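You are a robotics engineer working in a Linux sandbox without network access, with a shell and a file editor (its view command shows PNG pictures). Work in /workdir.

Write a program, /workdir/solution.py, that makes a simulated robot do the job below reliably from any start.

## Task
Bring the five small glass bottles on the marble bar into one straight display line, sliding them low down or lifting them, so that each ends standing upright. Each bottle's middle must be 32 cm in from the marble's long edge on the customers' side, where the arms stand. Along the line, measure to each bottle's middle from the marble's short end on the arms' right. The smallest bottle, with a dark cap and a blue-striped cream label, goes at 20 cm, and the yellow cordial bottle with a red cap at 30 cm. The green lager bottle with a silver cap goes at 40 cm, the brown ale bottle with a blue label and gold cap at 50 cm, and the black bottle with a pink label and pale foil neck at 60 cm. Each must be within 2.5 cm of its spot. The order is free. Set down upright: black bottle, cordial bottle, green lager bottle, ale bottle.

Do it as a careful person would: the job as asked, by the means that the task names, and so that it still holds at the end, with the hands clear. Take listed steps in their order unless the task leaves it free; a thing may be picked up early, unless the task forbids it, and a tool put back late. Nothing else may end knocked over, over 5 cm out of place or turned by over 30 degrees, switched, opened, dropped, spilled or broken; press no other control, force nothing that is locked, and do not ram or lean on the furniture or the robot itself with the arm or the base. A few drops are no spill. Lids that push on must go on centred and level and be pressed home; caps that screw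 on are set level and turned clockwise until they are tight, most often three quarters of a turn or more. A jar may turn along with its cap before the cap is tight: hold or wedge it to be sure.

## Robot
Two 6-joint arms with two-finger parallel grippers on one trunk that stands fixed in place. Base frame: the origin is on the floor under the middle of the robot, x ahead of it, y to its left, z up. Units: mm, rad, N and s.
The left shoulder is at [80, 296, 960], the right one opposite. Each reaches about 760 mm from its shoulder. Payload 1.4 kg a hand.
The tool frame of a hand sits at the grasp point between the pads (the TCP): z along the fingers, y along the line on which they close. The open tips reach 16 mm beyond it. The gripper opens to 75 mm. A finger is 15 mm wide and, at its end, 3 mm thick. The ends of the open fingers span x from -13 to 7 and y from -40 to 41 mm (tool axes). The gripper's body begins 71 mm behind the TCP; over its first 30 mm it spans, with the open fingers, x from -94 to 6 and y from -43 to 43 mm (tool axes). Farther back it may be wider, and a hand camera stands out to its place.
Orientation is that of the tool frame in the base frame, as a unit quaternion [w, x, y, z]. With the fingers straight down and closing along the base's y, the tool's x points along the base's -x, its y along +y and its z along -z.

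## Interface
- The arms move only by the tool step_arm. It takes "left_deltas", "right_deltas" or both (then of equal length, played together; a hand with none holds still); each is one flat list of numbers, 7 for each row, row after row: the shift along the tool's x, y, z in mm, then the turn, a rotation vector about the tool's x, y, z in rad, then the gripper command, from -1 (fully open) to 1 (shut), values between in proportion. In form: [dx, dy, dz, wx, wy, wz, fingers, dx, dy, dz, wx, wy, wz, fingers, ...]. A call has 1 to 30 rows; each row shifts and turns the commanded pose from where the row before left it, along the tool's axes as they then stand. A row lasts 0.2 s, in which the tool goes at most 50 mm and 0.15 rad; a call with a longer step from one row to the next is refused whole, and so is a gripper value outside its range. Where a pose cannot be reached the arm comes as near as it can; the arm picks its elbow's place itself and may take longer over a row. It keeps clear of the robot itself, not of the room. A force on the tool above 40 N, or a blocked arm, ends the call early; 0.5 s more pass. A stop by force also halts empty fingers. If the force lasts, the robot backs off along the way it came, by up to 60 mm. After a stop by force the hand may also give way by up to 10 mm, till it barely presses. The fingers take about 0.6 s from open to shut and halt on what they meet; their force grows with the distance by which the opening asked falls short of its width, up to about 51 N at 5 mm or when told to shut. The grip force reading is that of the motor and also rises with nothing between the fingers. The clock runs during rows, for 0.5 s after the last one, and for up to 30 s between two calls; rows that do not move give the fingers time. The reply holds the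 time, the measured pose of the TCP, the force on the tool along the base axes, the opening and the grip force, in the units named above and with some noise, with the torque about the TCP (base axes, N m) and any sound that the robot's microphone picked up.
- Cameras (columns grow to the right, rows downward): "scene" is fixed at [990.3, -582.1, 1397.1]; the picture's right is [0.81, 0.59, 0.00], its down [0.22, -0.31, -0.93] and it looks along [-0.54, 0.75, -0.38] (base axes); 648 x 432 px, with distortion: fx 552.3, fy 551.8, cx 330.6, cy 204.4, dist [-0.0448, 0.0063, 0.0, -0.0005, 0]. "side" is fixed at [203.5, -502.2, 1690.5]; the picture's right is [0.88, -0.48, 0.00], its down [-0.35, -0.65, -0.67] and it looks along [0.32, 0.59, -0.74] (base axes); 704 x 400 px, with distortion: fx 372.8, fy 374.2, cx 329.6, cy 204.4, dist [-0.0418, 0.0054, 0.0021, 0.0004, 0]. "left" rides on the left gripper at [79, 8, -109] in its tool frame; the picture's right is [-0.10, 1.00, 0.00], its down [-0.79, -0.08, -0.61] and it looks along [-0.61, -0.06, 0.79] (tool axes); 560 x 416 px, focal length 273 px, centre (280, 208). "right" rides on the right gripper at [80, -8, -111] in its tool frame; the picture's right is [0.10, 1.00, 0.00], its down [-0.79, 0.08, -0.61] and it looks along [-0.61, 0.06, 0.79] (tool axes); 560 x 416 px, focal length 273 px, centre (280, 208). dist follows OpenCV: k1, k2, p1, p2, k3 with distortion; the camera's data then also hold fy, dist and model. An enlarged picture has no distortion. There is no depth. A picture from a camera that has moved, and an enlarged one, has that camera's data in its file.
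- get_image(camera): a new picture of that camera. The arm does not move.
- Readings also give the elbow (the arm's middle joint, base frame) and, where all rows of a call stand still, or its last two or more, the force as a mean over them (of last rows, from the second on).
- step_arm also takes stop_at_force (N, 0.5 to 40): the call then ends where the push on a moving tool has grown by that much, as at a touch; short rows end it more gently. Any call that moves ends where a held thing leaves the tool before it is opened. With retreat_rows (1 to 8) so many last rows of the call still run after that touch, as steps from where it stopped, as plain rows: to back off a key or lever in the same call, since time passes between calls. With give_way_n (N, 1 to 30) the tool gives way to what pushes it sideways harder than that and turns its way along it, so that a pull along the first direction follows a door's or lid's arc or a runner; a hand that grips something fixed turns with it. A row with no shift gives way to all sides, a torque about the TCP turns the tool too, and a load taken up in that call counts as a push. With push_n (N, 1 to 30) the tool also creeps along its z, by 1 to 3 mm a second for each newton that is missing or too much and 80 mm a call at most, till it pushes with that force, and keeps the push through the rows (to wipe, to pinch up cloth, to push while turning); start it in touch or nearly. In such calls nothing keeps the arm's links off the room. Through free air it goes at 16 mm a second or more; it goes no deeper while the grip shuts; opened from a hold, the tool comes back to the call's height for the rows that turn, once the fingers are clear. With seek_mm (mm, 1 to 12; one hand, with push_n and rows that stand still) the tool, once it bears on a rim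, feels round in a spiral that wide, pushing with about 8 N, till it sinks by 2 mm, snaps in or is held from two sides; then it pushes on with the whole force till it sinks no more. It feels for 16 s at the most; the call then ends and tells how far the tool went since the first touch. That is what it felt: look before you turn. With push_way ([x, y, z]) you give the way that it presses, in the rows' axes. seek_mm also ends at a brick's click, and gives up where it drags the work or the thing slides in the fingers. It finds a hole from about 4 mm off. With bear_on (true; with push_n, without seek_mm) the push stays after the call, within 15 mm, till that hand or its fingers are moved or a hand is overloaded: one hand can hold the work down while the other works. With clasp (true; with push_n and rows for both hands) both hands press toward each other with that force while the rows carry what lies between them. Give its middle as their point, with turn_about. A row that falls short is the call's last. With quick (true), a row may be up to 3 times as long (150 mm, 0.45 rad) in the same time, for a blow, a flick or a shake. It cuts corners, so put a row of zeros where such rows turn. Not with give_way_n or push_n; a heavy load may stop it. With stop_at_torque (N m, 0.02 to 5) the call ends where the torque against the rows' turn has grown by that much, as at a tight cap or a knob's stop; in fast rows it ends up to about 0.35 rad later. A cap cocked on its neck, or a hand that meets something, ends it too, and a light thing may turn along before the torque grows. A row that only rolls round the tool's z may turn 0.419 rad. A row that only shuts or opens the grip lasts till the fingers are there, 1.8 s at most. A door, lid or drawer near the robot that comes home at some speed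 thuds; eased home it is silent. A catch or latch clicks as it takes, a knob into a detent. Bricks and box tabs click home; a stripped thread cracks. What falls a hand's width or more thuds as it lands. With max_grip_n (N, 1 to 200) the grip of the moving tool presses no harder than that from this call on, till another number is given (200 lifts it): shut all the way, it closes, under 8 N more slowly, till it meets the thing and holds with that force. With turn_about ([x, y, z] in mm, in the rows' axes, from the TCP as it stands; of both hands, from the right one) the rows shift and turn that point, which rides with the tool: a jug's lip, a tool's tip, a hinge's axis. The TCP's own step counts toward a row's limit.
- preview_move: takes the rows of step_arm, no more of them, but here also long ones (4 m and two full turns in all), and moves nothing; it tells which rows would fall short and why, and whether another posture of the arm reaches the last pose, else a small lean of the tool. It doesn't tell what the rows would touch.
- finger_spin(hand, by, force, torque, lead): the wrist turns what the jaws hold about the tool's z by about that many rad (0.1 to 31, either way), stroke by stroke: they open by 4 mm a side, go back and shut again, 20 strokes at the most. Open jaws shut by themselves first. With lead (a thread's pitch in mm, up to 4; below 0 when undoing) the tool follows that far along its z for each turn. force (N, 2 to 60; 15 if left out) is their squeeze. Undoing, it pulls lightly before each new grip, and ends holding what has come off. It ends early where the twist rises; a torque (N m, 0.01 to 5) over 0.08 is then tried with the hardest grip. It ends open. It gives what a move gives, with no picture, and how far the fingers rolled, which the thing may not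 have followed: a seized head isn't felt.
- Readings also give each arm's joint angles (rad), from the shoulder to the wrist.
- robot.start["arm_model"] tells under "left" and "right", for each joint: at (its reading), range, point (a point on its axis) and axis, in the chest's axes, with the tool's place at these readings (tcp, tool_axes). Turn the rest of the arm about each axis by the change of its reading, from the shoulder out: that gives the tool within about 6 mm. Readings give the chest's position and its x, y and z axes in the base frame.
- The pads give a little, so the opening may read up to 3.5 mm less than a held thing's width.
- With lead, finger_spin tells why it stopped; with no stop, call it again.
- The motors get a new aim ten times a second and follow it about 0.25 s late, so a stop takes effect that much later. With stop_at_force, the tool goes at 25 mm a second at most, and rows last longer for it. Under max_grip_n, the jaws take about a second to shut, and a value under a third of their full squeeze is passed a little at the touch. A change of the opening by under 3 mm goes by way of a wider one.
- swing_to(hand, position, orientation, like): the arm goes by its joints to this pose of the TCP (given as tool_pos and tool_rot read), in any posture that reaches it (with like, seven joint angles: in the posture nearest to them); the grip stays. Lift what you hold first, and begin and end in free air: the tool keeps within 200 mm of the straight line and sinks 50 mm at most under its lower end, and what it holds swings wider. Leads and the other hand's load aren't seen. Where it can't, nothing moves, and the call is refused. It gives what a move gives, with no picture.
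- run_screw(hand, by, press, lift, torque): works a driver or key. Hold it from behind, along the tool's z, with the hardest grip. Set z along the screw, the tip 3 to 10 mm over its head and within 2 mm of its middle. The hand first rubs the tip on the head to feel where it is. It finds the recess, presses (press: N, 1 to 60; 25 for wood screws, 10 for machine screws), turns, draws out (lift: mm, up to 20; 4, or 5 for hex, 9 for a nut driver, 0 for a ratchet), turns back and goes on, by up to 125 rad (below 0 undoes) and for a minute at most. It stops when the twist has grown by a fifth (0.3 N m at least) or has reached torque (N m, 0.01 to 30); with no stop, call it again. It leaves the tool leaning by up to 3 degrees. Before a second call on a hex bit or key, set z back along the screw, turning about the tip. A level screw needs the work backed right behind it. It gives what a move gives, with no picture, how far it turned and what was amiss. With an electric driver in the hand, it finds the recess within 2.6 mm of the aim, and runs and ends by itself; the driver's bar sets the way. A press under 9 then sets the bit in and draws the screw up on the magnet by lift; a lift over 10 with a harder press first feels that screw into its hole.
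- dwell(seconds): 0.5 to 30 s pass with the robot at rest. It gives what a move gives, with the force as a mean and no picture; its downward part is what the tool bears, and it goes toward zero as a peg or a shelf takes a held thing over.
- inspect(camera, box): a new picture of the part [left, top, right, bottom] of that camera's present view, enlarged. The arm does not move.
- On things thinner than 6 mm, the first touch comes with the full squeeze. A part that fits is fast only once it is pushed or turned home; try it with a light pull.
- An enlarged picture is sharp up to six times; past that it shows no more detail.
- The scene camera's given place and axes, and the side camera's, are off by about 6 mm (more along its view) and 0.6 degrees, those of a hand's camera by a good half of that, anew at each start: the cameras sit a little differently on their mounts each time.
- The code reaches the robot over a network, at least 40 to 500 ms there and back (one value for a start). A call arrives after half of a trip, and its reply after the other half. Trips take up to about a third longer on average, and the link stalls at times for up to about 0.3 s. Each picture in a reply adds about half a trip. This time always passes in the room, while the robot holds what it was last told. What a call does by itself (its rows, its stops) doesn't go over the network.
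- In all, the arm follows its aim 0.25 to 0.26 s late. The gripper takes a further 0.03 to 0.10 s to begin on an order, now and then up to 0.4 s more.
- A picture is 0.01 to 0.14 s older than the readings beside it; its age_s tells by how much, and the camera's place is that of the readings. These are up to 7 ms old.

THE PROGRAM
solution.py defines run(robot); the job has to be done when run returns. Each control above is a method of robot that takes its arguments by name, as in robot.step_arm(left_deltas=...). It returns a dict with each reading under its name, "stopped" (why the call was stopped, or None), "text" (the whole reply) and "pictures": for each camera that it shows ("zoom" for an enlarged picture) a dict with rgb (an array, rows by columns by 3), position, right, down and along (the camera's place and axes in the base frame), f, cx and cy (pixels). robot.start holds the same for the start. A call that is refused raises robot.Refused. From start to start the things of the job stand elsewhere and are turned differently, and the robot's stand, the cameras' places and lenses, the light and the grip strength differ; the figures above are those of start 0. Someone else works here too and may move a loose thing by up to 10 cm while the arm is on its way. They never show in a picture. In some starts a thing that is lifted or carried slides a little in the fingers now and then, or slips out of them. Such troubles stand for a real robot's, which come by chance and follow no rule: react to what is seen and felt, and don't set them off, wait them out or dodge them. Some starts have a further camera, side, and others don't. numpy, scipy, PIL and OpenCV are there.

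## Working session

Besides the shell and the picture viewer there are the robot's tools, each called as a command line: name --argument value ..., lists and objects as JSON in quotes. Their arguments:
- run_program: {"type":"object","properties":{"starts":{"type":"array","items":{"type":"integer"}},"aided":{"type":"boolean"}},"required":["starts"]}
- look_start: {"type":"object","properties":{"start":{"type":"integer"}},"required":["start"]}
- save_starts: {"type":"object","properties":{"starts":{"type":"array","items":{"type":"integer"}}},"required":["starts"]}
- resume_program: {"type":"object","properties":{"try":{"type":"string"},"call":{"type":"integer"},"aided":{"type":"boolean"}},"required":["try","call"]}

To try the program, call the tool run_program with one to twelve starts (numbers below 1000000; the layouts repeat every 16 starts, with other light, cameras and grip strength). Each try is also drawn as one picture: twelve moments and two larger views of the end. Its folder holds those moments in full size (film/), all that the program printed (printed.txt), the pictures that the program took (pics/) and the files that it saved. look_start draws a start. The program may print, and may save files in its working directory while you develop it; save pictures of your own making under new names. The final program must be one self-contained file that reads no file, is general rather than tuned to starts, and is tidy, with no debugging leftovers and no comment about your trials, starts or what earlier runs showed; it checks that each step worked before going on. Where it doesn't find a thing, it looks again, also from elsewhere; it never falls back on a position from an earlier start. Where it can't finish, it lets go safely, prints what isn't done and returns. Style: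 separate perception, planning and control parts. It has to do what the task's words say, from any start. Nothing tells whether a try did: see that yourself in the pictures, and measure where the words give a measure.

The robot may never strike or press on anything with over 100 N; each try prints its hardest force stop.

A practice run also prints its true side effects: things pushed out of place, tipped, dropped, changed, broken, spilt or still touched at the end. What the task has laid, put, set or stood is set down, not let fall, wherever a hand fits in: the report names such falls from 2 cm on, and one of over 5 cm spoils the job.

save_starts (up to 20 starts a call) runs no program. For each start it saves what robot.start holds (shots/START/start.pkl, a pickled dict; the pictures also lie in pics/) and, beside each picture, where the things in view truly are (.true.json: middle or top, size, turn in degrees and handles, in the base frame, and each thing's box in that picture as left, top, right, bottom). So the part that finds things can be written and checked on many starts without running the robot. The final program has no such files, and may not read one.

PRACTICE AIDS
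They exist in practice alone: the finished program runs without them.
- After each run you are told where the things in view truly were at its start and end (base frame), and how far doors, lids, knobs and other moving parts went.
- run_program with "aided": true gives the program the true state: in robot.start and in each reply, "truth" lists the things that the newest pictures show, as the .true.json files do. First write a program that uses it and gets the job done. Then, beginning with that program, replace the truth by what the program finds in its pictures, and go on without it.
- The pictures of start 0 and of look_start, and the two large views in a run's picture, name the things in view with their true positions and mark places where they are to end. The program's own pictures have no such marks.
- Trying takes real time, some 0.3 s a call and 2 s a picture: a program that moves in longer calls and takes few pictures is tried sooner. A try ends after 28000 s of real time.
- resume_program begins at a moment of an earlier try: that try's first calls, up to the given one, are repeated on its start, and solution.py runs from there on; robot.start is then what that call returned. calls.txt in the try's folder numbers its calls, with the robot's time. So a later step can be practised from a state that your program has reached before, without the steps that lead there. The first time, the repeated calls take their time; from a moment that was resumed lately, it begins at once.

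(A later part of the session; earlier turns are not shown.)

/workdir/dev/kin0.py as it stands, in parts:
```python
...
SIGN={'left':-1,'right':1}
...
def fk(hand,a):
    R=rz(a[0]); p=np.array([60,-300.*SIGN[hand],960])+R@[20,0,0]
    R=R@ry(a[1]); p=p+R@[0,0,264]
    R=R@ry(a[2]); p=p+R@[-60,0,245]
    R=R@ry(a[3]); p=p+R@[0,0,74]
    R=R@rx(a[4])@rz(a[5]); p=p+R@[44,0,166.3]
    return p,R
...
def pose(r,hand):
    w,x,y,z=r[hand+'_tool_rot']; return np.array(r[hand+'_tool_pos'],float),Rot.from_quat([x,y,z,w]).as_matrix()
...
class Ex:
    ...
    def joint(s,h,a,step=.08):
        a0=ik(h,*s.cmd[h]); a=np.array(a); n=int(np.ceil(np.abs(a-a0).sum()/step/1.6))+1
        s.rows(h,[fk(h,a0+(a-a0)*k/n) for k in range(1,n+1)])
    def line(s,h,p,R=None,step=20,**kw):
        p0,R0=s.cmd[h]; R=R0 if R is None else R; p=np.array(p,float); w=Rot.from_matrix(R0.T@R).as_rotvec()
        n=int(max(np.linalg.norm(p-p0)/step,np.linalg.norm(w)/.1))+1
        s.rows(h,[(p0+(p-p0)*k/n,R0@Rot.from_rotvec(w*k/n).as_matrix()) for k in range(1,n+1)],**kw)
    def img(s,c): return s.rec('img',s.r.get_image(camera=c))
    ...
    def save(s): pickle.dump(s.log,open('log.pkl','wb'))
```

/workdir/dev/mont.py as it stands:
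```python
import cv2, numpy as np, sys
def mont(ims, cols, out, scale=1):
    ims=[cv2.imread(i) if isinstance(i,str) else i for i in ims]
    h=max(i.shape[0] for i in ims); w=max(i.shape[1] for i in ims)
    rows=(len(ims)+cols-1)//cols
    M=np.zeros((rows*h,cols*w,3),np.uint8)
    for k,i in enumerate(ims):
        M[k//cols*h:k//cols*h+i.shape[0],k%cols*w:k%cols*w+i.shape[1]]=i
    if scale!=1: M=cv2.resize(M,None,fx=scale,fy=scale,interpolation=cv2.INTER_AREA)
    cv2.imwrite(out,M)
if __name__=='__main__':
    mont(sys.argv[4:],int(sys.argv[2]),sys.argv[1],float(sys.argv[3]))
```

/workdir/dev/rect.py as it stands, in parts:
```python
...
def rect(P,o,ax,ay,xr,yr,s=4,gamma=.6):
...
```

View /workdir/dev/m1.png

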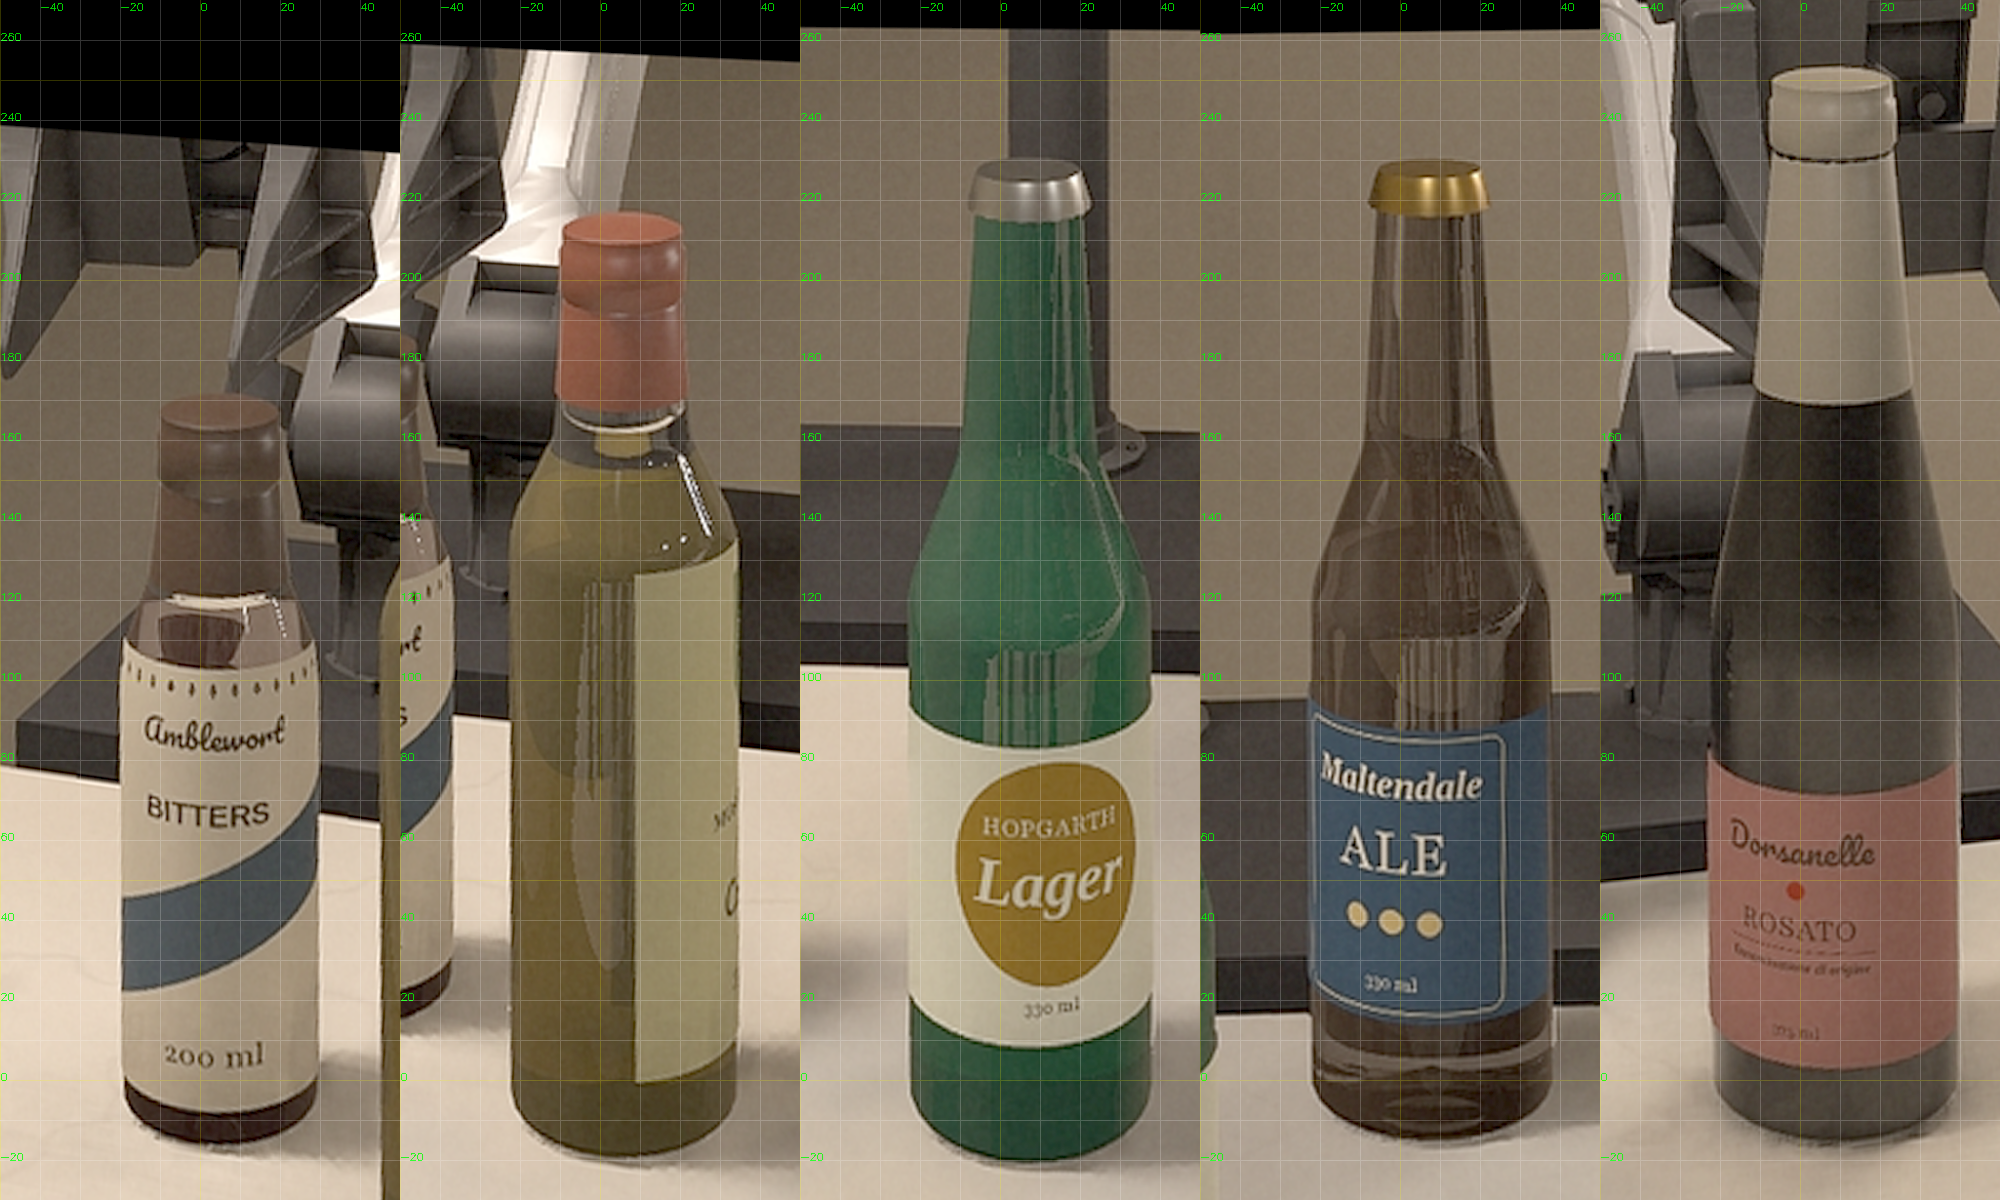

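run_program --starts '[2]' --aided true

```text
start 2: the program ran to its end; ended at 70 s after 28 calls; force stops 0; side effects: none; picture: runs/004_start2/film.png
truly, at the start (base frame, mm): sealed dash bottle middle [567.0, -202.0, 1030.0], turned 106.0 degrees; marble bar serving end top [750.0, 550.0, 945.0], turned -90.0 degrees; sealed cordial bottle middle [602.0, -121.0, 1053.0], turned -162.0 degrees; sealed beer bottle middle [635.0, 19.0, 1059.0], turned 103.0 degrees; sealed ale bottle middle [445.0, 102.0, 1059.0], turned 68.0 degrees; sealed sparkling wine bottle middle [527.0, 236.0, 1070.0], turned 59.0 degrees
truly, at the end (base frame, mm): sealed dash bottle middle [567.0, -202.0, 1030.0], turned 106.0 degrees; marble bar serving end top [750.0, 550.0, 945.0], turned -90.0 degrees; sealed cordial bottle middle [602.0, -121.0, 1053.0], turned -162.0 degrees; sealed beer bottle middle [635.0, 19.0, 1059.0], turned 103.0 degrees; sealed ale bottle middle [445.0, 102.0, 1059.0], turned 68.0 degrees; sealed sparkling wine bottle middle [527.0, 236.0, 1070.0], turned 59.0 degrees
left t 1.4 cmd [256.7 247.3 917.5] err [ 3.   0.6 -0.3] [ 0.  -0.2 -0. ] dq [ 0.2  0.5 -0.4 -0.3 -0.1  0.3] F [4.2, 1.4, -0.2] w 75.0 0.1 None []
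left t 3.6 cmd [ 256.7  247.3 1027.5] err [-0.5 -0.2 -1.7] [0. 0. 0.] dq [-0.2 -0.   0.4 -0.3 -0.1 -0.1] F [-4.0, 1.7, -3.5] w 75.0 0.0 None []
left t 6.9 cmd [ 286.5  300.  1204.6] err [ 1.  -0.6 -2.9] [-0.2  0.7 -0.2] dq [-0.   0.1  0.6 -0.2  0.2 -0. ] F [1.7, -1.6, 0.2] w 75.0 0.1 None []
right t 8.4 cmd [ 258.2 -244.2  914.3] err [ 2.7  1.2 -1.6] [ 0.1 -0.2 -0. ] dq [ 0.1  0.5 -0.1 -0.6 -0.   0.1] F [3.5, 0.3, -0.2] w 75.0 0.0 None []
right t 10.7 cmd [ 258.2 -244.2 1024.3] err [-0.5 -0.3 -3.1] [-0.   0.2 -0.2] dq [-0.1 -0.1  0.8 -0.6 -0.   0.1] F [-2.4, -0.6, -3.3] w 75.0 0.0 None []
right t 13.8 cmd [ 286.5 -300.  1204.6] err [ 1.4  1.2 -1.9] [ 0.2  0.3 -0.2] dq [ 0.4  0.2  0.5 -0.2  0.2  0.5] F [-1.9, 1.9, -4.6] w 75.0 0.0 None []
left t 19.9 cmd [ 330.   20. 1310.] err [-0.2  1.7  1.6] [ 0.  -0.   0.5] dq [ 0.1 -0.2 -0.3  0.5 -0.2 -0.1] F [-2.2, 0.8, -3.4] w 75.0 0.1 None []
left t 25.6 cmd [ 330.   20. 1310.] err [ 1.1 -2.  -1.1] [ 0.2 -0.1 -0.2] dq [-0.2  0.5 -0.4  0.4 -0.1  0.5] F [-1.2, -0.6, -1.5] w 75.0 0.1 None []
left t 29.4 cmd [ 330.   20. 1310.] err [ 1.3 -1.8 -1. ] [ 0.1 -0.2 -0.1] dq [-0.2  0.5 -0.4  0.4 -0.1  0.5] F [0.9, -1.3, 0.5] w 0.0 36.3 None []
left t 41.2 cmd [ 286.5  300.  1204.6] err [ 2.  -2.3 -0.2] [-0.3 -0.3 -0.4] dq [-0.4 -0.   0.3 -0.6  0.2 -0.3] F [-0.8, -0.2, -4.1] w 75.0 0.1 None []
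right t 47.7 cmd [ 330.  -20. 1310.] err [-1.7 -2.6  2.8] [ 0.2 -0.2 -0.7] dq [-0.3 -0.8  0.2  0.1  0.6  0.3] F [-0.3, -1.1, 0.5] w 75.0 0.0 None []
right t 53.5 cmd [ 330.  -20. 1310.] err [ 1.6  1.7 -2.2] [-0.   0.4 -0. ] dq [ 0.2  0.2  0.4 -0.8  0.2  0.6] F [-1.6, 0.8, -2.3] w 75.0 0.0 None []
right t 57.4 cmd [ 330.  -20. 1310.] err [ 1.4  1.5 -2.6] [-0.3  0.5 -0.1] dq [ 0.2  0.2  0.1  0.3  0.2 -0.1] F [-2.4, -0.5, -4.0] w 0.0 39.7 None []
right t 69.3 cmd [ 286.5 -300.  1204.6] err [ 2.8  1.1 -2. ] [0.7 0.2 0. ] dq [-0.4  0.3  0.6 -0.5 -0.9  0.2] F [0.5, 2.6, -2.2] w 75.0 0.1 None []
```

```bash
cd /workdir; ls runs; cat > dev/r2.py <<'E'
import sys; sys.path.insert(0,'dev')
from rect import *
from mont import mont
log=pickle.load(open('runs/004_start2/log.pkl','rb'))
ims=[];k=0
for t,c,r in log:
    if t=='move': last=r
    if t.startswith('zoom'):
        h='left' if k<4 else 'right'; p,R=pose(last,h); P=r['pictures']['zoom']
        if k%4==0: ims.append(rect(P,p,R[:,2],-R[:,0],(-290,40),(-110,150),2.2))
        elif k%4==1: ims.append((255*(P['rgb'][...,::-1]/255)**.6).astype(np.uint8))
        else: ims.append(rect(P,p-30*R[:,0],R[:,2],R[:,1],(-200,40),(-90,90),3))
        k+=1
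mont([ims[i] for i in (0,2,3,4,6,5)],3,'dev/m1.png')
E
python3 dev/r2.py
```

```text
002_start9
003_start2
004_start2
```

View /workdir/dev/m1.png

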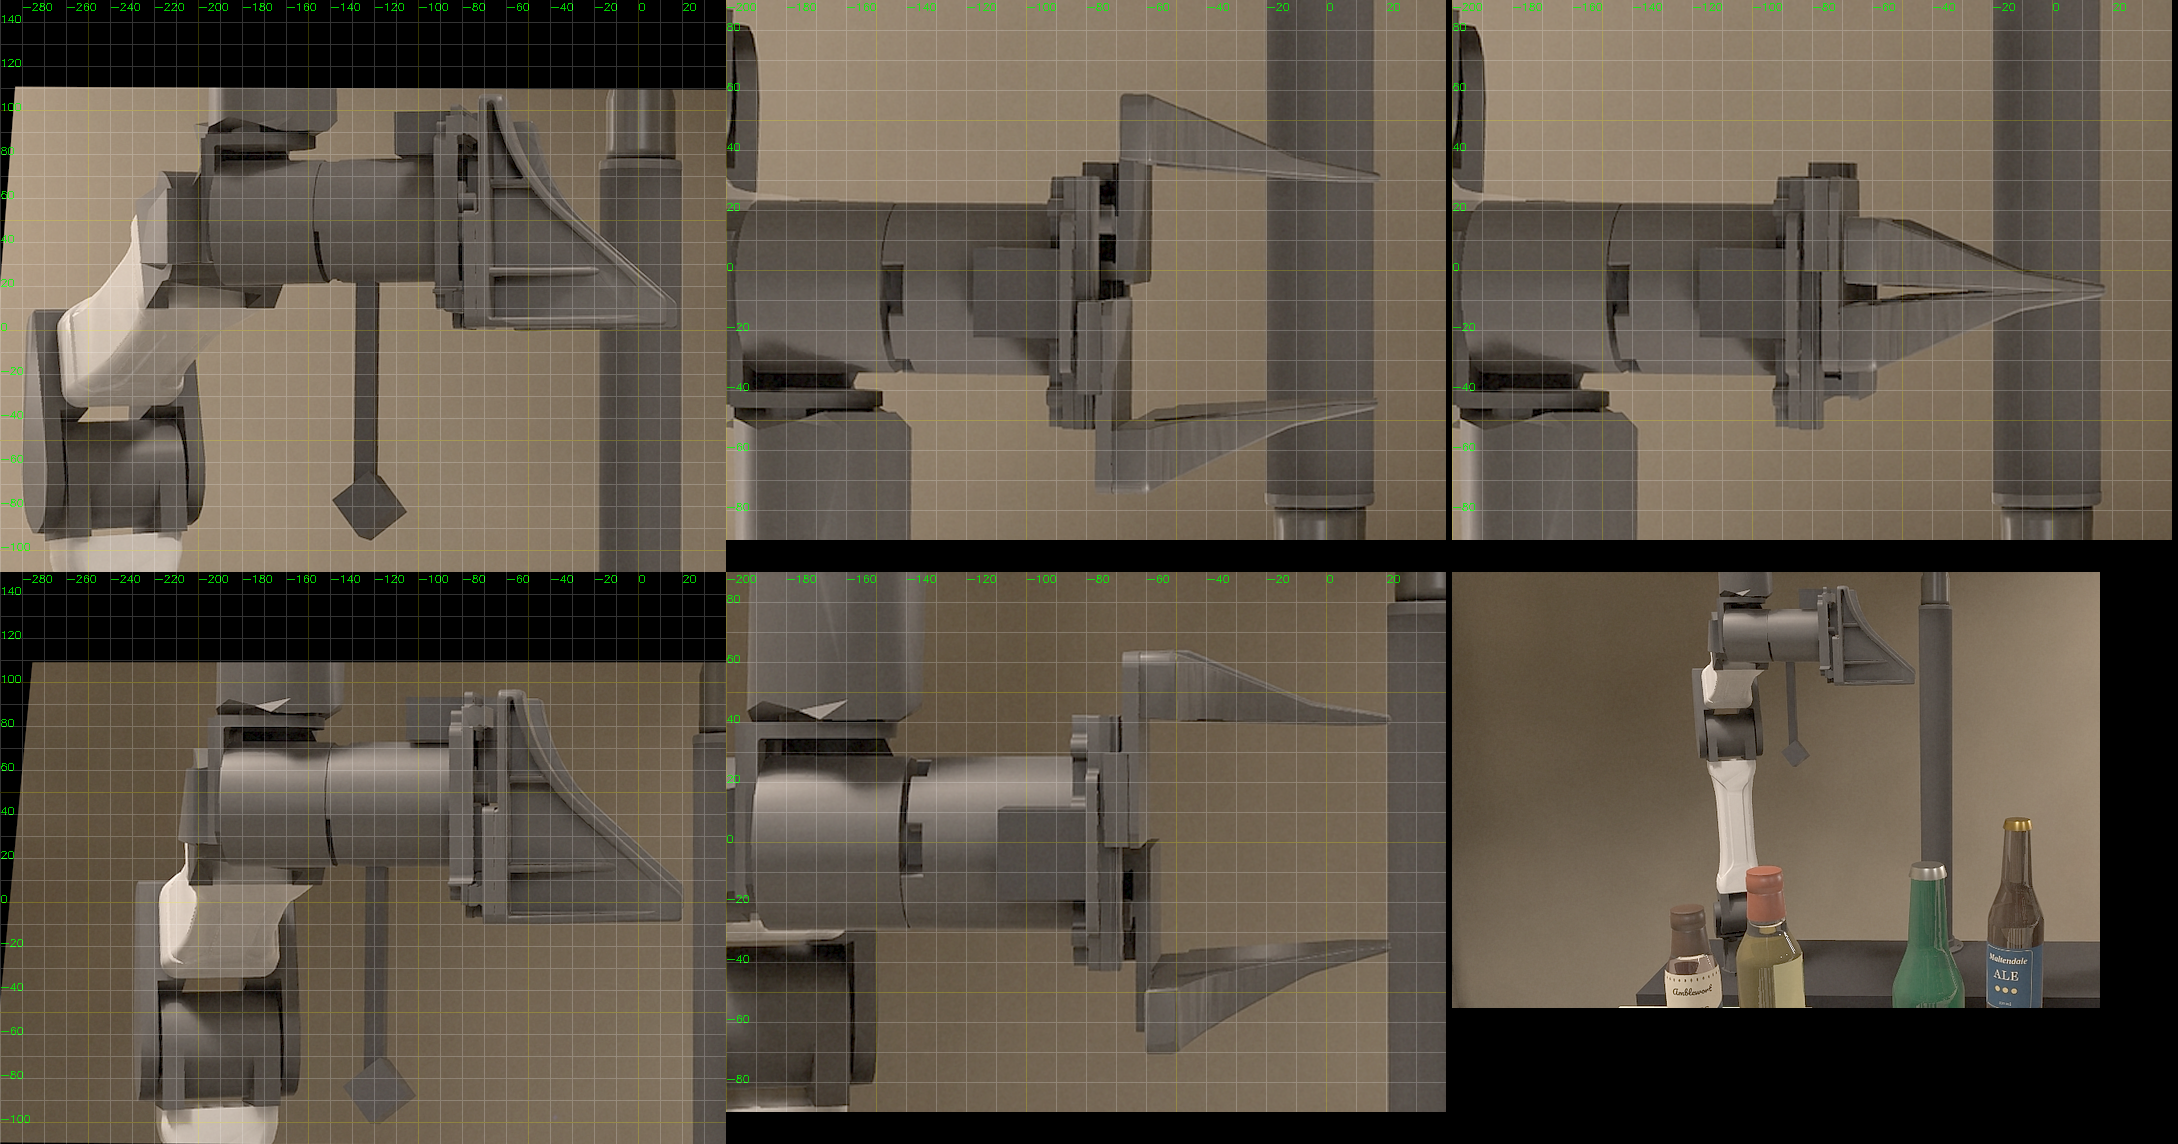

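```bash
cd /workdir; cat > dev/fit0.py <<'E'
import sys; sys.path.insert(0,'dev')
from kin0 import *
from mont import mont
BEER=[(0,27.5),(4,30),(122,30),(133,27),(159,16),(219,13),(221,15),(228,13)]
PROF={'dash':[(0,22),(4,24),(110,24),(130,17.5),(150,15.3),(170,14.8)],'cordial':[(0,25.5),(4,28),(136,28),(146,25),(167,16.5),(175,16.3),(200,15),(215,14.8)],'beer':BEER,'ale':BEER,'sparkling':[(0,28.5),(4,31),(112,31),(132,28.5),(176,19.5),(234,15),(238,15.6),(250,15.2)]}
def cam(P): return dict(c=np.array(P['position'],float),R=np.stack([P['right'],P['down'],P['along']],1),f=np.array([P['f'],P.get('fy',P['f'])]),o=np.array([P['cx'],P['cy']]),k=np.array(P.get('dist',[0]*5),float))
HALF=0.5
def proj(C,X):
    d=(X-C['c'])@C['R']; z=np.maximum(d[...,2],1e-3); x=d[...,0]/z; y=d[...,1]/z; r=np.minimum(x*x+y*y,3); k=C['k']; g=1+k[0]*r+k[1]*r*r
    return np.stack([x*g+2*k[2]*x*y+k[3]*(r+2*x*x),y*g+k[2]*(r+2*y*y)+2*k[3]*x*y],-1)*C['f']+C['o']-HALF
def outline(name,B,c):
    z0,r0=np.array(PROF[name],float).T; z=np.arange(6,z0[-1]-2,6.); r=np.interp(z,z0,r0); sl=(np.interp(z+3,z0,r0)-np.interp(z-3,z0,r0))/6
    v=c-B; d=np.hypot(*v[:2]); e1=np.array([v[0],v[1],0])/d; e2=np.array([-e1[1],e1[0],0]); ez=np.array([0,0,1.])
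    ct=(r+sl*(v[2]-z))/d; ok=abs(ct)<.8; z,r,sl,ct=z[ok],r[ok],sl[ok],ct[ok]; X=[];N=[]
    for s in(1,-1):
        u=ct[:,None]*e1+s*np.sqrt(1-ct*ct)[:,None]*e2; X.append(B+r[:,None]*u+z[:,None]*ez); N.append(u-sl[:,None]*ez)
    for zz,rr,t in((1,r0[1]-1.5,np.linspace(-1.2,1.2,11)),(z0[-1],r0[-1],np.linspace(-1,1,5)+np.pi*(v[2]>z0[-1]))):
        u=np.cos(t)[:,None]*e1+np.sin(t)[:,None]*e2; x=B+rr*u+zz*ez; n=np.cross(np.cross(ez,u),x-c); n*=np.sign((n*(u+ez*(1 if zz>9 else -1))).sum(1))[:,None]; X.append(x); N.append(n)
    X=np.vstack(X);N=np.vstack(N); return X,N/np.linalg.norm(N,axis=1)[:,None]
def lines(x0,y0,c,depth=800):
    X=[];N=[]
    for a,b,o in(((x0,y0),(x0,y0+1500),(-1,0,0)),((x0,y0),(x0+depth,y0),(0,-1,0)),((x0+depth,y0),(x0+depth,y0+1500),(1,0,0))):
        a=np.array([*a,945.]);b=np.array([*b,945.]); x=a+(b-a)*np.linspace(.01,.99,int(np.linalg.norm(b-a)/15))[:,None]; n=np.cross(b-a,x-c); n*=np.sign(n@o)[:,None]; X.append(x);N.append(n/np.linalg.norm(n,axis=1)[:,None])
    return np.vstack(X),np.vstack(N)
def truth(r):
    return {t['name'].split()[1]:np.array([*t['centre'][:2],945.]) for t in r['truth'] if 'centre' in t}
def model(C,T,m):
    o=[outline(n,B,C['c']) for n,B in T.items()]+[lines(*m[:2],C['c'],m[2])]
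    return np.vstack([a for a,b in o]),np.vstack([b for a,b in o])
def draw(P,C,T,m,col=(0,255,0),im=None):
    im=P['rgb'][...,::-1].copy() if im is None else im
    for u in proj(C,model(C,T,m)[0]):
        if abs(u).max()<2000: cv2.circle(im,(int(round(u[0])),int(round(u[1]))),1,col,-1)
    return im
if __name__=='__main__':
    log=pickle.load(open('runs/003_start2/log.pkl','rb')); ims=[]
    for t,c,r in log:
        if t=='img':
            for k,P in r['pictures'].items(): ims.append(draw(P,cam(P),truth(r),(400,-350,700)))
    mont([ims[i] for i in (0,2,3,8,9,10,11,12,17)],3,'dev/m1.png')
E
python3 dev/fit0.py
```

```text
(no output)
```

View /workdir/dev/m1.png

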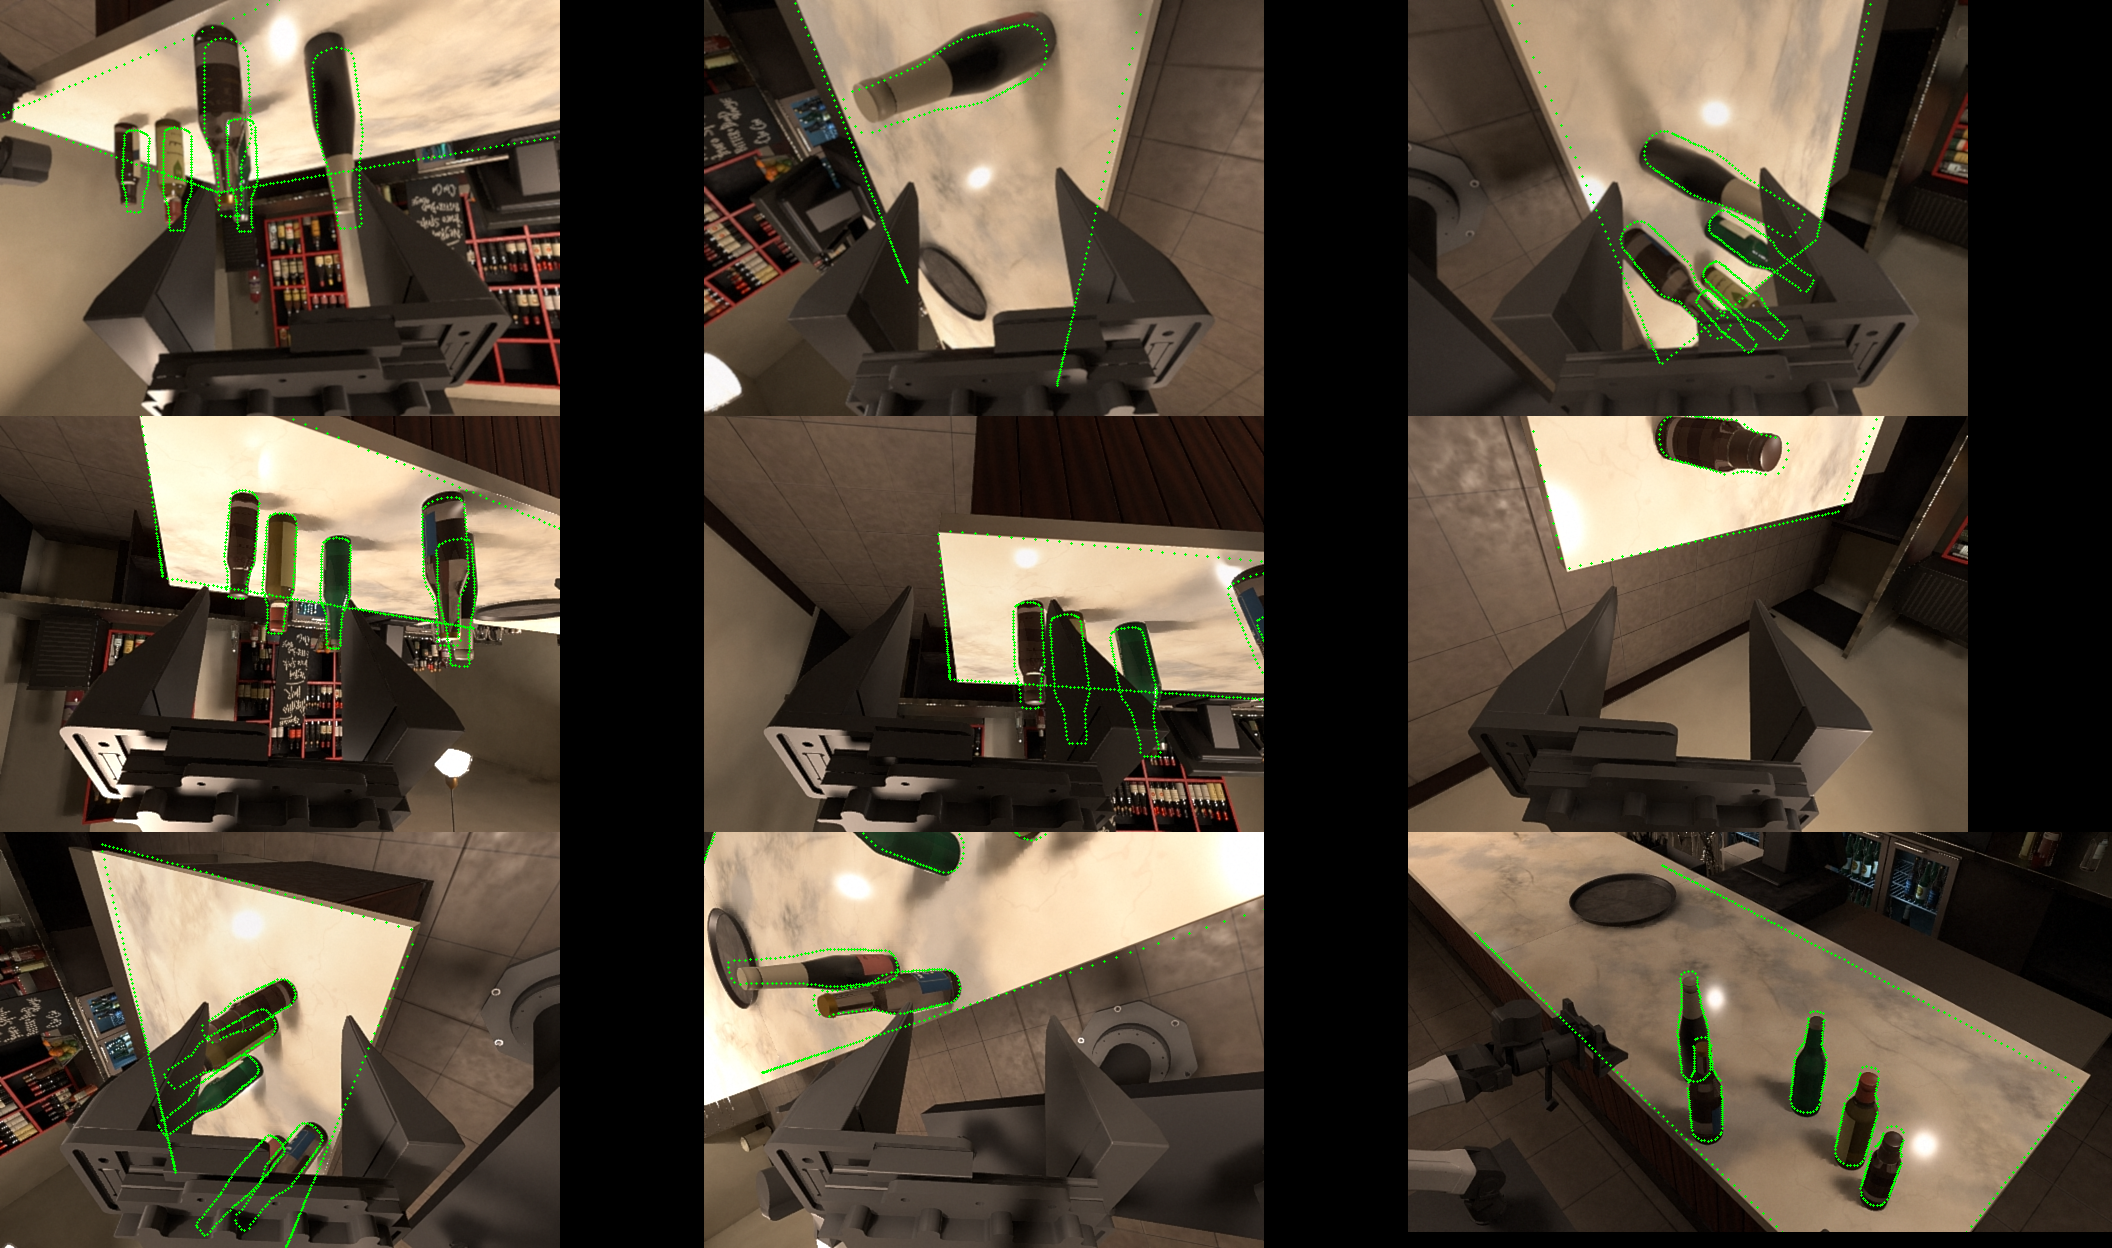

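```bash
cd /workdir; cat > dev/ex3.py <<'E'
print=lambda *a,**k:None
def run(robot):
    e=Ex(robot)
    try:
        for h in SIGN:
            p,R=e.cmd[h]; s=SIGN[h]
            e.line(h,p+[-40,0,10]); e.line(h,[p[0]-40,p[1],1120],step=30)
            e.joint(h,[s*.35,-.5,1.41,1.5,0,0])
        for h in SIGN:
            s=SIGN[h]
            e.img(h)
            e.joint(h,[s*.3,.35,.7,1.3,s*.3,0]); e.img(h)
            e.joint(h,[-s*.05,-.3,1.4,1.5,0,0]); e.img(h)
            e.joint(h,[s*.8,-.2,1.15,1.45,s*.5,s*.45]); e.img(h)
            e.joint(h,[-s*.3,-.2,1.15,1.45,-s*.6,-s*.55]); e.img(h)
            e.joint(h,[s*.35,-.5,1.41,1.5,0,0]); e.img(h)
        for c in ('scene','side'):
            if c in robot.start['pictures']: e.img(c)
    finally: e.save()
E
cat dev/kin0.py dev/ex3.py > solution.py; cd dev; python3 -c "
from kin0 import *
for a in ([.35,-.5,1.41,1.5,0,0],[.3,.35,.7,1.3,.3,0],[-.05,-.3,1.4,1.5,0,0],[.8,-.2,1.15,1.45,.5,.45],[-.3,-.2,1.15,1.45,-.6,-.55]): p,R=fk('right',a); print(p.round(),(p+R@[80,-8,-111]).round(),R[:,1].round(2),R[:,2].round(2))"
```

```text
[ 227. -239. 1181.] [ 104. -292. 1210.] [-0.34  0.94  0.  ] [ 0.63  0.23 -0.74]
[ 483. -220. 1187.] [ 349. -236. 1206.] [-0.08  0.97 -0.21] [ 0.74 -0.08 -0.67]
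[ 279. -311. 1148.] [ 153. -313. 1202.] [0.05 1.   0.  ] [ 0.51 -0.03 -0.86]
[ 285. -159. 1214.] [ 151. -186. 1225.] [-0.14  0.99 -0.02] [ 0.76  0.09 -0.65]
[ 326. -304. 1219.] [ 210. -375. 1223.] [-0.47  0.88  0.  ] [ 0.7   0.37 -0.61]
```

```bash
cd /workdir; sed -i 's/\[s\*.3,.35,.7,1.3,s\*.3,0\]/[s*.3,.15,.68,1.5,s*.3,0]/' dev/ex3.py; cat dev/kin0.py dev/ex3.py > solution.py; cd dev; python3 -c "
from kin0 import *
print(fk('right',[.3,.15,.68,1.5,.3,0])[0])"
```

```text
[ 397.79699833 -246.94976172 1238.44273093]
```

run_program --starts '[20,21,22,23,24,25,26,27,28,29,30,31]' --aided true

```text
start 20: the program ran to its end; ended at 67 s after 30 calls; force stops 0; side effects: none; picture: runs/005_start20/film.png
truly, at the start (base frame, mm): sealed dash bottle middle [640.0, -181.0, 1030.0], turned -90.0 degrees; marble bar serving end top [800.0, 700.0, 945.0], turned -90.0 degrees; sealed cordial bottle middle [597.0, -58.0, 1053.0], turned -167.0 degrees; sealed beer bottle middle [683.0, -4.0, 1059.0], turned -168.0 degrees; sealed ale bottle middle [540.0, 59.0, 1059.0], turned 9.0 degrees; sealed sparkling wine bottle middle [531.0, 226.0, 1070.0], turned -114.0 degrees
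truly, at the end (base frame, mm): sealed dash bottle middle [640.0, -181.0, 1030.0], turned -90.0 degrees; marble bar serving end top [800.0, 700.0, 945.0], turned -90.0 degrees; sealed cordial bottle middle [597.0, -58.0, 1053.0], turned -167.0 degrees; sealed beer bottle middle [683.0, -4.0, 1059.0], turned -168.0 degrees; sealed ale bottle middle [540.0, 59.0, 1059.0], turned 9.0 degrees; sealed sparkling wine bottle middle [531.0, 226.0, 1070.0], turned -114.0 degrees

start 21: the program ran to its end; ended at 58 s after 30 calls; force stops 0; side effects: none; picture: runs/005_start21/film.png
truly, at the start (base frame, mm): sealed dash bottle middle [514.0, -112.0, 1030.0], turned 166.0 degrees; marble bar serving end top [750.0, 450.0, 945.0], turned -90.0 degrees; sealed cordial bottle middle [695.0, -13.0, 1053.0], turned -94.0 degrees; sealed beer bottle middle [500.0, 11.0, 1059.0], turned 134.0 degrees; sealed ale bottle middle [693.0, 128.0, 1059.0], turned -136.0 degrees; sealed sparkling wine bottle middle [550.0, 279.0, 1070.0], turned -110.0 degrees
truly, at the end (base frame, mm): sealed dash bottle middle [514.0, -112.0, 1030.0], turned 166.0 degrees; marble bar serving end top [750.0, 450.0, 945.0], turned -90.0 degrees; sealed cordial bottle middle [695.0, -13.0, 1053.0], turned -94.0 degrees; sealed beer bottle middle [500.0, 11.0, 1059.0], turned 134.0 degrees; sealed ale bottle middle [693.0, 128.0, 1059.0], turned -136.0 degrees; sealed sparkling wine bottle middle [550.0, 279.0, 1070.0], turned -110.0 degrees

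start 22: the program ran to its end; ended at 62 s after 30 calls; force stops 0; side effects: none; picture: runs/005_start22/film.png
truly, at the start (base frame, mm): sealed dash bottle middle [590.0, -242.0, 1030.0], turned -90.0 degrees; marble bar serving end top [750.0, 550.0, 945.0], turned -90.0 degrees; sealed cordial bottle middle [608.0, -166.0, 1053.0], turned 85.0 degrees; sealed beer bottle middle [479.0, -25.0, 1059.0], turned -91.0 degrees; sealed ale bottle middle [642.0, 14.0, 1059.0], turned -83.0 degrees; sealed sparkling wine bottle middle [587.0, 176.0, 1070.0], turned 142.0 degrees
truly, at the end (base frame, mm): sealed dash bottle middle [590.0, -242.0, 1030.0], turned -90.0 degrees; marble bar serving end top [750.0, 550.0, 945.0], turned -90.0 degrees; sealed cordial bottle middle [608.0, -166.0, 1053.0], turned 85.0 degrees; sealed beer bottle middle [479.0, -25.0, 1059.0], turned -91.0 degrees; sealed ale bottle middle [642.0, 14.0, 1059.0], turned -83.0 degrees; sealed sparkling wine bottle middle [587.0, 176.0, 1070.0], turned 142.0 degrees

start 23: the program ran to its end; ended at 68 s after 30 calls; force stops 0; side effects: none; picture: runs/005_start23/film.png
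truly, at the start (base frame, mm): sealed dash bottle middle [577.0, -156.0, 1030.0], turned -26.0 degrees; marble bar serving end top [800.0, 500.0, 945.0], turned -90.0 degrees; sealed cordial bottle middle [663.0, 25.0, 1053.0], turned 39.0 degrees; sealed beer bottle middle [505.0, 124.0, 1059.0], turned -13.0 degrees; sealed ale bottle middle [693.0, 231.0, 1059.0], turned -177.0 degrees; sealed sparkling wine bottle middle [544.0, 295.0, 1070.0], turned 130.0 degrees
truly, at the end (base frame, mm): sealed dash bottle middle [577.0, -156.0, 1030.0], turned -26.0 degrees; marble bar serving end top [800.0, 500.0, 945.0], turned -90.0 degrees; sealed cordial bottle middle [663.0, 25.0, 1053.0], turned 39.0 degrees; sealed beer bottle middle [505.0, 124.0, 1059.0], turned -13.0 degrees; sealed ale bottle middle [693.0, 231.0, 1059.0], turned -177.0 degrees; sealed sparkling wine bottle middle [544.0, 295.0, 1070.0], turned 130.0 degrees

start 24: the program ran to its end; ended at 60 s after 30 calls; force stops 0; side effects: bottle dash tipped; picture: runs/005_start24/film.png
truly, at the start (base frame, mm): sealed dash bottle middle [342.0, -231.0, 1030.0], turned -13.0 degrees; marble bar serving end top [650.0, 350.0, 945.0], turned -90.0 degrees; sealed cordial bottle middle [482.0, -184.0, 1053.0], turned -58.0 degrees; sealed beer bottle middle [593.0, -77.0, 1059.0], turned -7.0 degrees; sealed ale bottle middle [601.0, 132.0, 1059.0], turned -165.0 degrees; sealed sparkling wine bottle middle [414.0, 162.0, 1070.0], turned 12.0 degrees
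truly, at the end (base frame, mm): sealed dash bottle middle [342.0, -125.0, 969.0], turned 0.0 degrees; marble bar serving end top [650.0, 350.0, 945.0], turned -90.0 degrees; sealed cordial bottle middle [482.0, -184.0, 1053.0], turned -58.0 degrees; sealed beer bottle middle [593.0, -77.0, 1059.0], turned -7.0 degrees; sealed ale bottle middle [601.0, 132.0, 1059.0], turned -165.0 degrees; sealed sparkling wine bottle middle [414.0, 162.0, 1070.0], turned 12.0 degrees

start 25: the program ran to its end; ended at 67 s after 30 calls; force stops 0; side effects: none; picture: runs/005_start25/film.png
truly, at the start (base frame, mm): sealed dash bottle middle [490.0, -221.0, 1030.0], turned -90.0 degrees; marble bar serving end top [650.0, 650.0, 945.0], turned -90.0 degrees; sealed cordial bottle middle [545.0, -95.0, 1053.0], turned -70.0 degrees; sealed beer bottle middle [491.0, 18.0, 1059.0], turned 31.0 degrees; sealed ale bottle middle [381.0, 175.0, 1059.0], turned 72.0 degrees; sealed sparkling wine bottle middle [473.0, 208.0, 1070.0], turned -91.0 degrees
truly, at the end (base frame, mm): sealed dash bottle middle [490.0, -221.0, 1030.0], turned -90.0 degrees; marble bar serving end top [650.0, 650.0, 945.0], turned -90.0 degrees; sealed cordial bottle middle [545.0, -95.0, 1053.0], turned -70.0 degrees; sealed beer bottle middle [491.0, 18.0, 1059.0], turned 31.0 degrees; sealed ale bottle middle [381.0, 175.0, 1059.0], turned 72.0 degrees; sealed sparkling wine bottle middle [473.0, 208.0, 1070.0], turned -91.0 degrees

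start 26: the program ran to its end; ended at 61 s after 30 calls; force stops 0; side effects: none; picture: runs/005_start26/film.png
truly, at the start (base frame, mm): sealed dash bottle middle [686.0, -97.0, 1030.0], turned 72.0 degrees; marble bar serving end top [750.0, 500.0, 945.0], turned -90.0 degrees; sealed cordial bottle middle [549.0, -53.0, 1053.0], turned 17.0 degrees; sealed beer bottle middle [662.0, 129.0, 1059.0], turned 9.0 degrees; sealed ale bottle middle [448.0, 157.0, 1059.0], turned 81.0 degrees; sealed sparkling wine bottle middle [570.0, 353.0, 1070.0], turned -52.0 degrees
truly, at the end (base frame, mm): sealed dash bottle middle [686.0, -97.0, 1030.0], turned 72.0 degrees; marble bar serving end top [750.0, 500.0, 945.0], turned -90.0 degrees; sealed cordial bottle middle [549.0, -53.0, 1053.0], turned 17.0 degrees; sealed beer bottle middle [662.0, 129.0, 1059.0], turned 9.0 degrees; sealed ale bottle middle [448.0, 157.0, 1059.0], turned 81.0 degrees; sealed sparkling wine bottle middle [570.0, 353.0, 1070.0], turned -52.0 degrees

start 27: the program ran to its end; ended at 60 s after 30 calls; force stops 0; side effects: none; picture: runs/005_start27/film.png
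truly, at the start (base frame, mm): sealed dash bottle middle [589.0, -224.0, 1030.0], turned 100.0 degrees; marble bar serving end top [750.0, 450.0, 945.0], turned -90.0 degrees; sealed cordial bottle middle [494.0, -191.0, 1053.0], turned -8.0 degrees; sealed beer bottle middle [465.0, -23.0, 1059.0], turned 68.0 degrees; sealed ale bottle middle [587.0, 50.0, 1059.0], turned -172.0 degrees; sealed sparkling wine bottle middle [615.0, 215.0, 1070.0], turned -92.0 degrees
truly, at the end (base frame, mm): sealed dash bottle middle [589.0, -224.0, 1030.0], turned 100.0 degrees; marble bar serving end top [750.0, 450.0, 945.0], turned -90.0 degrees; sealed cordial bottle middle [494.0, -191.0, 1053.0], turned -8.0 degrees; sealed beer bottle middle [465.0, -23.0, 1059.0], turned 68.0 degrees; sealed ale bottle middle [587.0, 50.0, 1059.0], turned -172.0 degrees; sealed sparkling wine bottle middle [615.0, 215.0, 1070.0], turned -92.0 degrees

start 28: the program ran to its end; ended at 61 s after 30 calls; force stops 0; side effects: none; picture: runs/005_start28/film.png
truly, at the start (base frame, mm): sealed dash bottle middle [481.0, -261.0, 1030.0], turned 93.0 degrees; marble bar serving end top [650.0, 450.0, 945.0], turned -90.0 degrees; sealed cordial bottle middle [441.0, -176.0, 1053.0], turned 103.0 degrees; sealed beer bottle middle [476.0, -60.0, 1059.0], turned 173.0 degrees; sealed ale bottle middle [418.0, 67.0, 1059.0], turned -10.0 degrees; sealed sparkling wine bottle middle [510.0, 120.0, 1070.0], turned 40.0 degrees
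truly, at the end (base frame, mm): sealed dash bottle middle [481.0, -261.0, 1030.0], turned 93.0 degrees; marble bar serving end top [650.0, 450.0, 945.0], turned -90.0 degrees; sealed cordial bottle middle [441.0, -176.0, 1053.0], turned 103.0 degrees; sealed beer bottle middle [476.0, -60.0, 1059.0], turned 173.0 degrees; sealed ale bottle middle [418.0, 67.0, 1059.0], turned -10.0 degrees; sealed sparkling wine bottle middle [510.0, 120.0, 1070.0], turned 40.0 degrees

start 29: the program ran to its end; ended at 67 s after 30 calls; force stops 0; side effects: none; picture: runs/005_start29/film.png
truly, at the start (base frame, mm): sealed dash bottle middle [441.0, -350.0, 1030.0], turned -150.0 degrees; marble bar serving end top [650.0, 350.0, 945.0], turned -90.0 degrees; sealed cordial bottle middle [542.0, -191.0, 1053.0], turned -121.0 degrees; sealed beer bottle middle [592.0, -74.0, 1059.0], turned -20.0 degrees; sealed ale bottle middle [585.0, 19.0, 1059.0], turned 118.0 degrees; sealed sparkling wine bottle middle [629.0, 152.0, 1070.0], turned -18.0 degrees
truly, at the end (base frame, mm): sealed dash bottle middle [441.0, -350.0, 1030.0], turned -150.0 degrees; marble bar serving end top [650.0, 350.0, 945.0], turned -90.0 degrees; sealed cordial bottle middle [542.0, -191.0, 1053.0], turned -121.0 degrees; sealed beer bottle middle [592.0, -74.0, 1059.0], turned -20.0 degrees; sealed ale bottle middle [585.0, 19.0, 1059.0], turned 118.0 degrees; sealed sparkling wine bottle middle [629.0, 152.0, 1070.0], turned -18.0 degrees

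start 30: the program ran to its end; ended at 68 s after 30 calls; force stops 0; side effects: none; picture: runs/005_start30/film.png
truly, at the start (base frame, mm): sealed dash bottle middle [589.0, 186.0, 1030.0], turned -161.0 degrees; marble bar serving end top [800.0, 700.0, 945.0], turned -90.0 degrees; sealed cordial bottle middle [539.0, 372.0, 1053.0], turned -35.0 degrees; sealed beer bottle middle [727.0, 423.0, 1059.0], turned 22.0 degrees; sealed ale bottle middle [509.0, 497.0, 1059.0], turned 141.0 degrees; sealed sparkling wine bottle middle [665.0, 556.0, 1070.0], turned 50.0 degrees
truly, at the end (base frame, mm): sealed dash bottle middle [589.0, 186.0, 1030.0], turned -161.0 degrees; marble bar serving end top [800.0, 700.0, 945.0], turned -90.0 degrees; sealed cordial bottle middle [539.0, 372.0, 1053.0], turned -35.0 degrees; sealed beer bottle middle [727.0, 423.0, 1059.0], turned 22.0 degrees; sealed ale bottle middle [509.0, 497.0, 1059.0], turned 141.0 degrees; sealed sparkling wine bottle middle [665.0, 556.0, 1070.0], turned 50.0 degrees

start 31: the program ran to its end; ended at 61 s after 30 calls; force stops 0; side effects: none; picture: runs/005_start31/film.png
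truly, at the start (base frame, mm): sealed dash bottle middle [569.0, -119.0, 1030.0], turned -79.0 degrees; sealed cordial bottle middle [462.0, 3.0, 1053.0], turned 17.0 degrees; sealed beer bottle middle [623.0, 99.0, 1059.0], turned 80.0 degrees; sealed ale bottle middle [626.0, 278.0, 1059.0], turned 3.0 degrees; sealed sparkling wine bottle middle [547.0, 383.0, 1070.0], turned 61.0 degrees
truly, at the end (base frame, mm): sealed dash bottle middle [569.0, -119.0, 1030.0], turned -79.0 degrees; marble bar serving end top [750.0, 550.0, 945.0], turned -90.0 degrees; sealed cordial bottle middle [462.0, 3.0, 1053.0], turned 17.0 degrees; sealed beer bottle middle [623.0, 99.0, 1059.0], turned 80.0 degrees; sealed ale bottle middle [626.0, 278.0, 1059.0], turned 3.0 degrees; sealed sparkling wine bottle middle [547.0, 383.0, 1070.0], turned 61.0 degrees
```

```bash
cd /workdir; ls runs/005_start24/film | tr '\n' ' '; head -12 runs/005_start24/calls.txt | cut -c1-100; python3 dev/mont.py dev/m1.png 3 0.8 $(ls runs/005_start24/film/*.png | head -6)
```

```text
00_0s.png 01_5s.png 02_13s.png 03_13s.png 04_20s.png 05_31s.png 06_40s.png 07_48s.png 08_54s.png 09_54s.png 10_59s.png 11_60s.png 1 1.0 s step_arm
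2 1.8 s step_arm
3 5.2 s step_arm
4 6.2 s step_arm
5 7.0 s step_arm
6 12.7 s step_arm
7 12.8 s get_image
8 16.4 s step_arm
9 16.5 s get_image
10 20.4 s step_arm
11 20.6 s get_image
12 25.0 s step_arm
```

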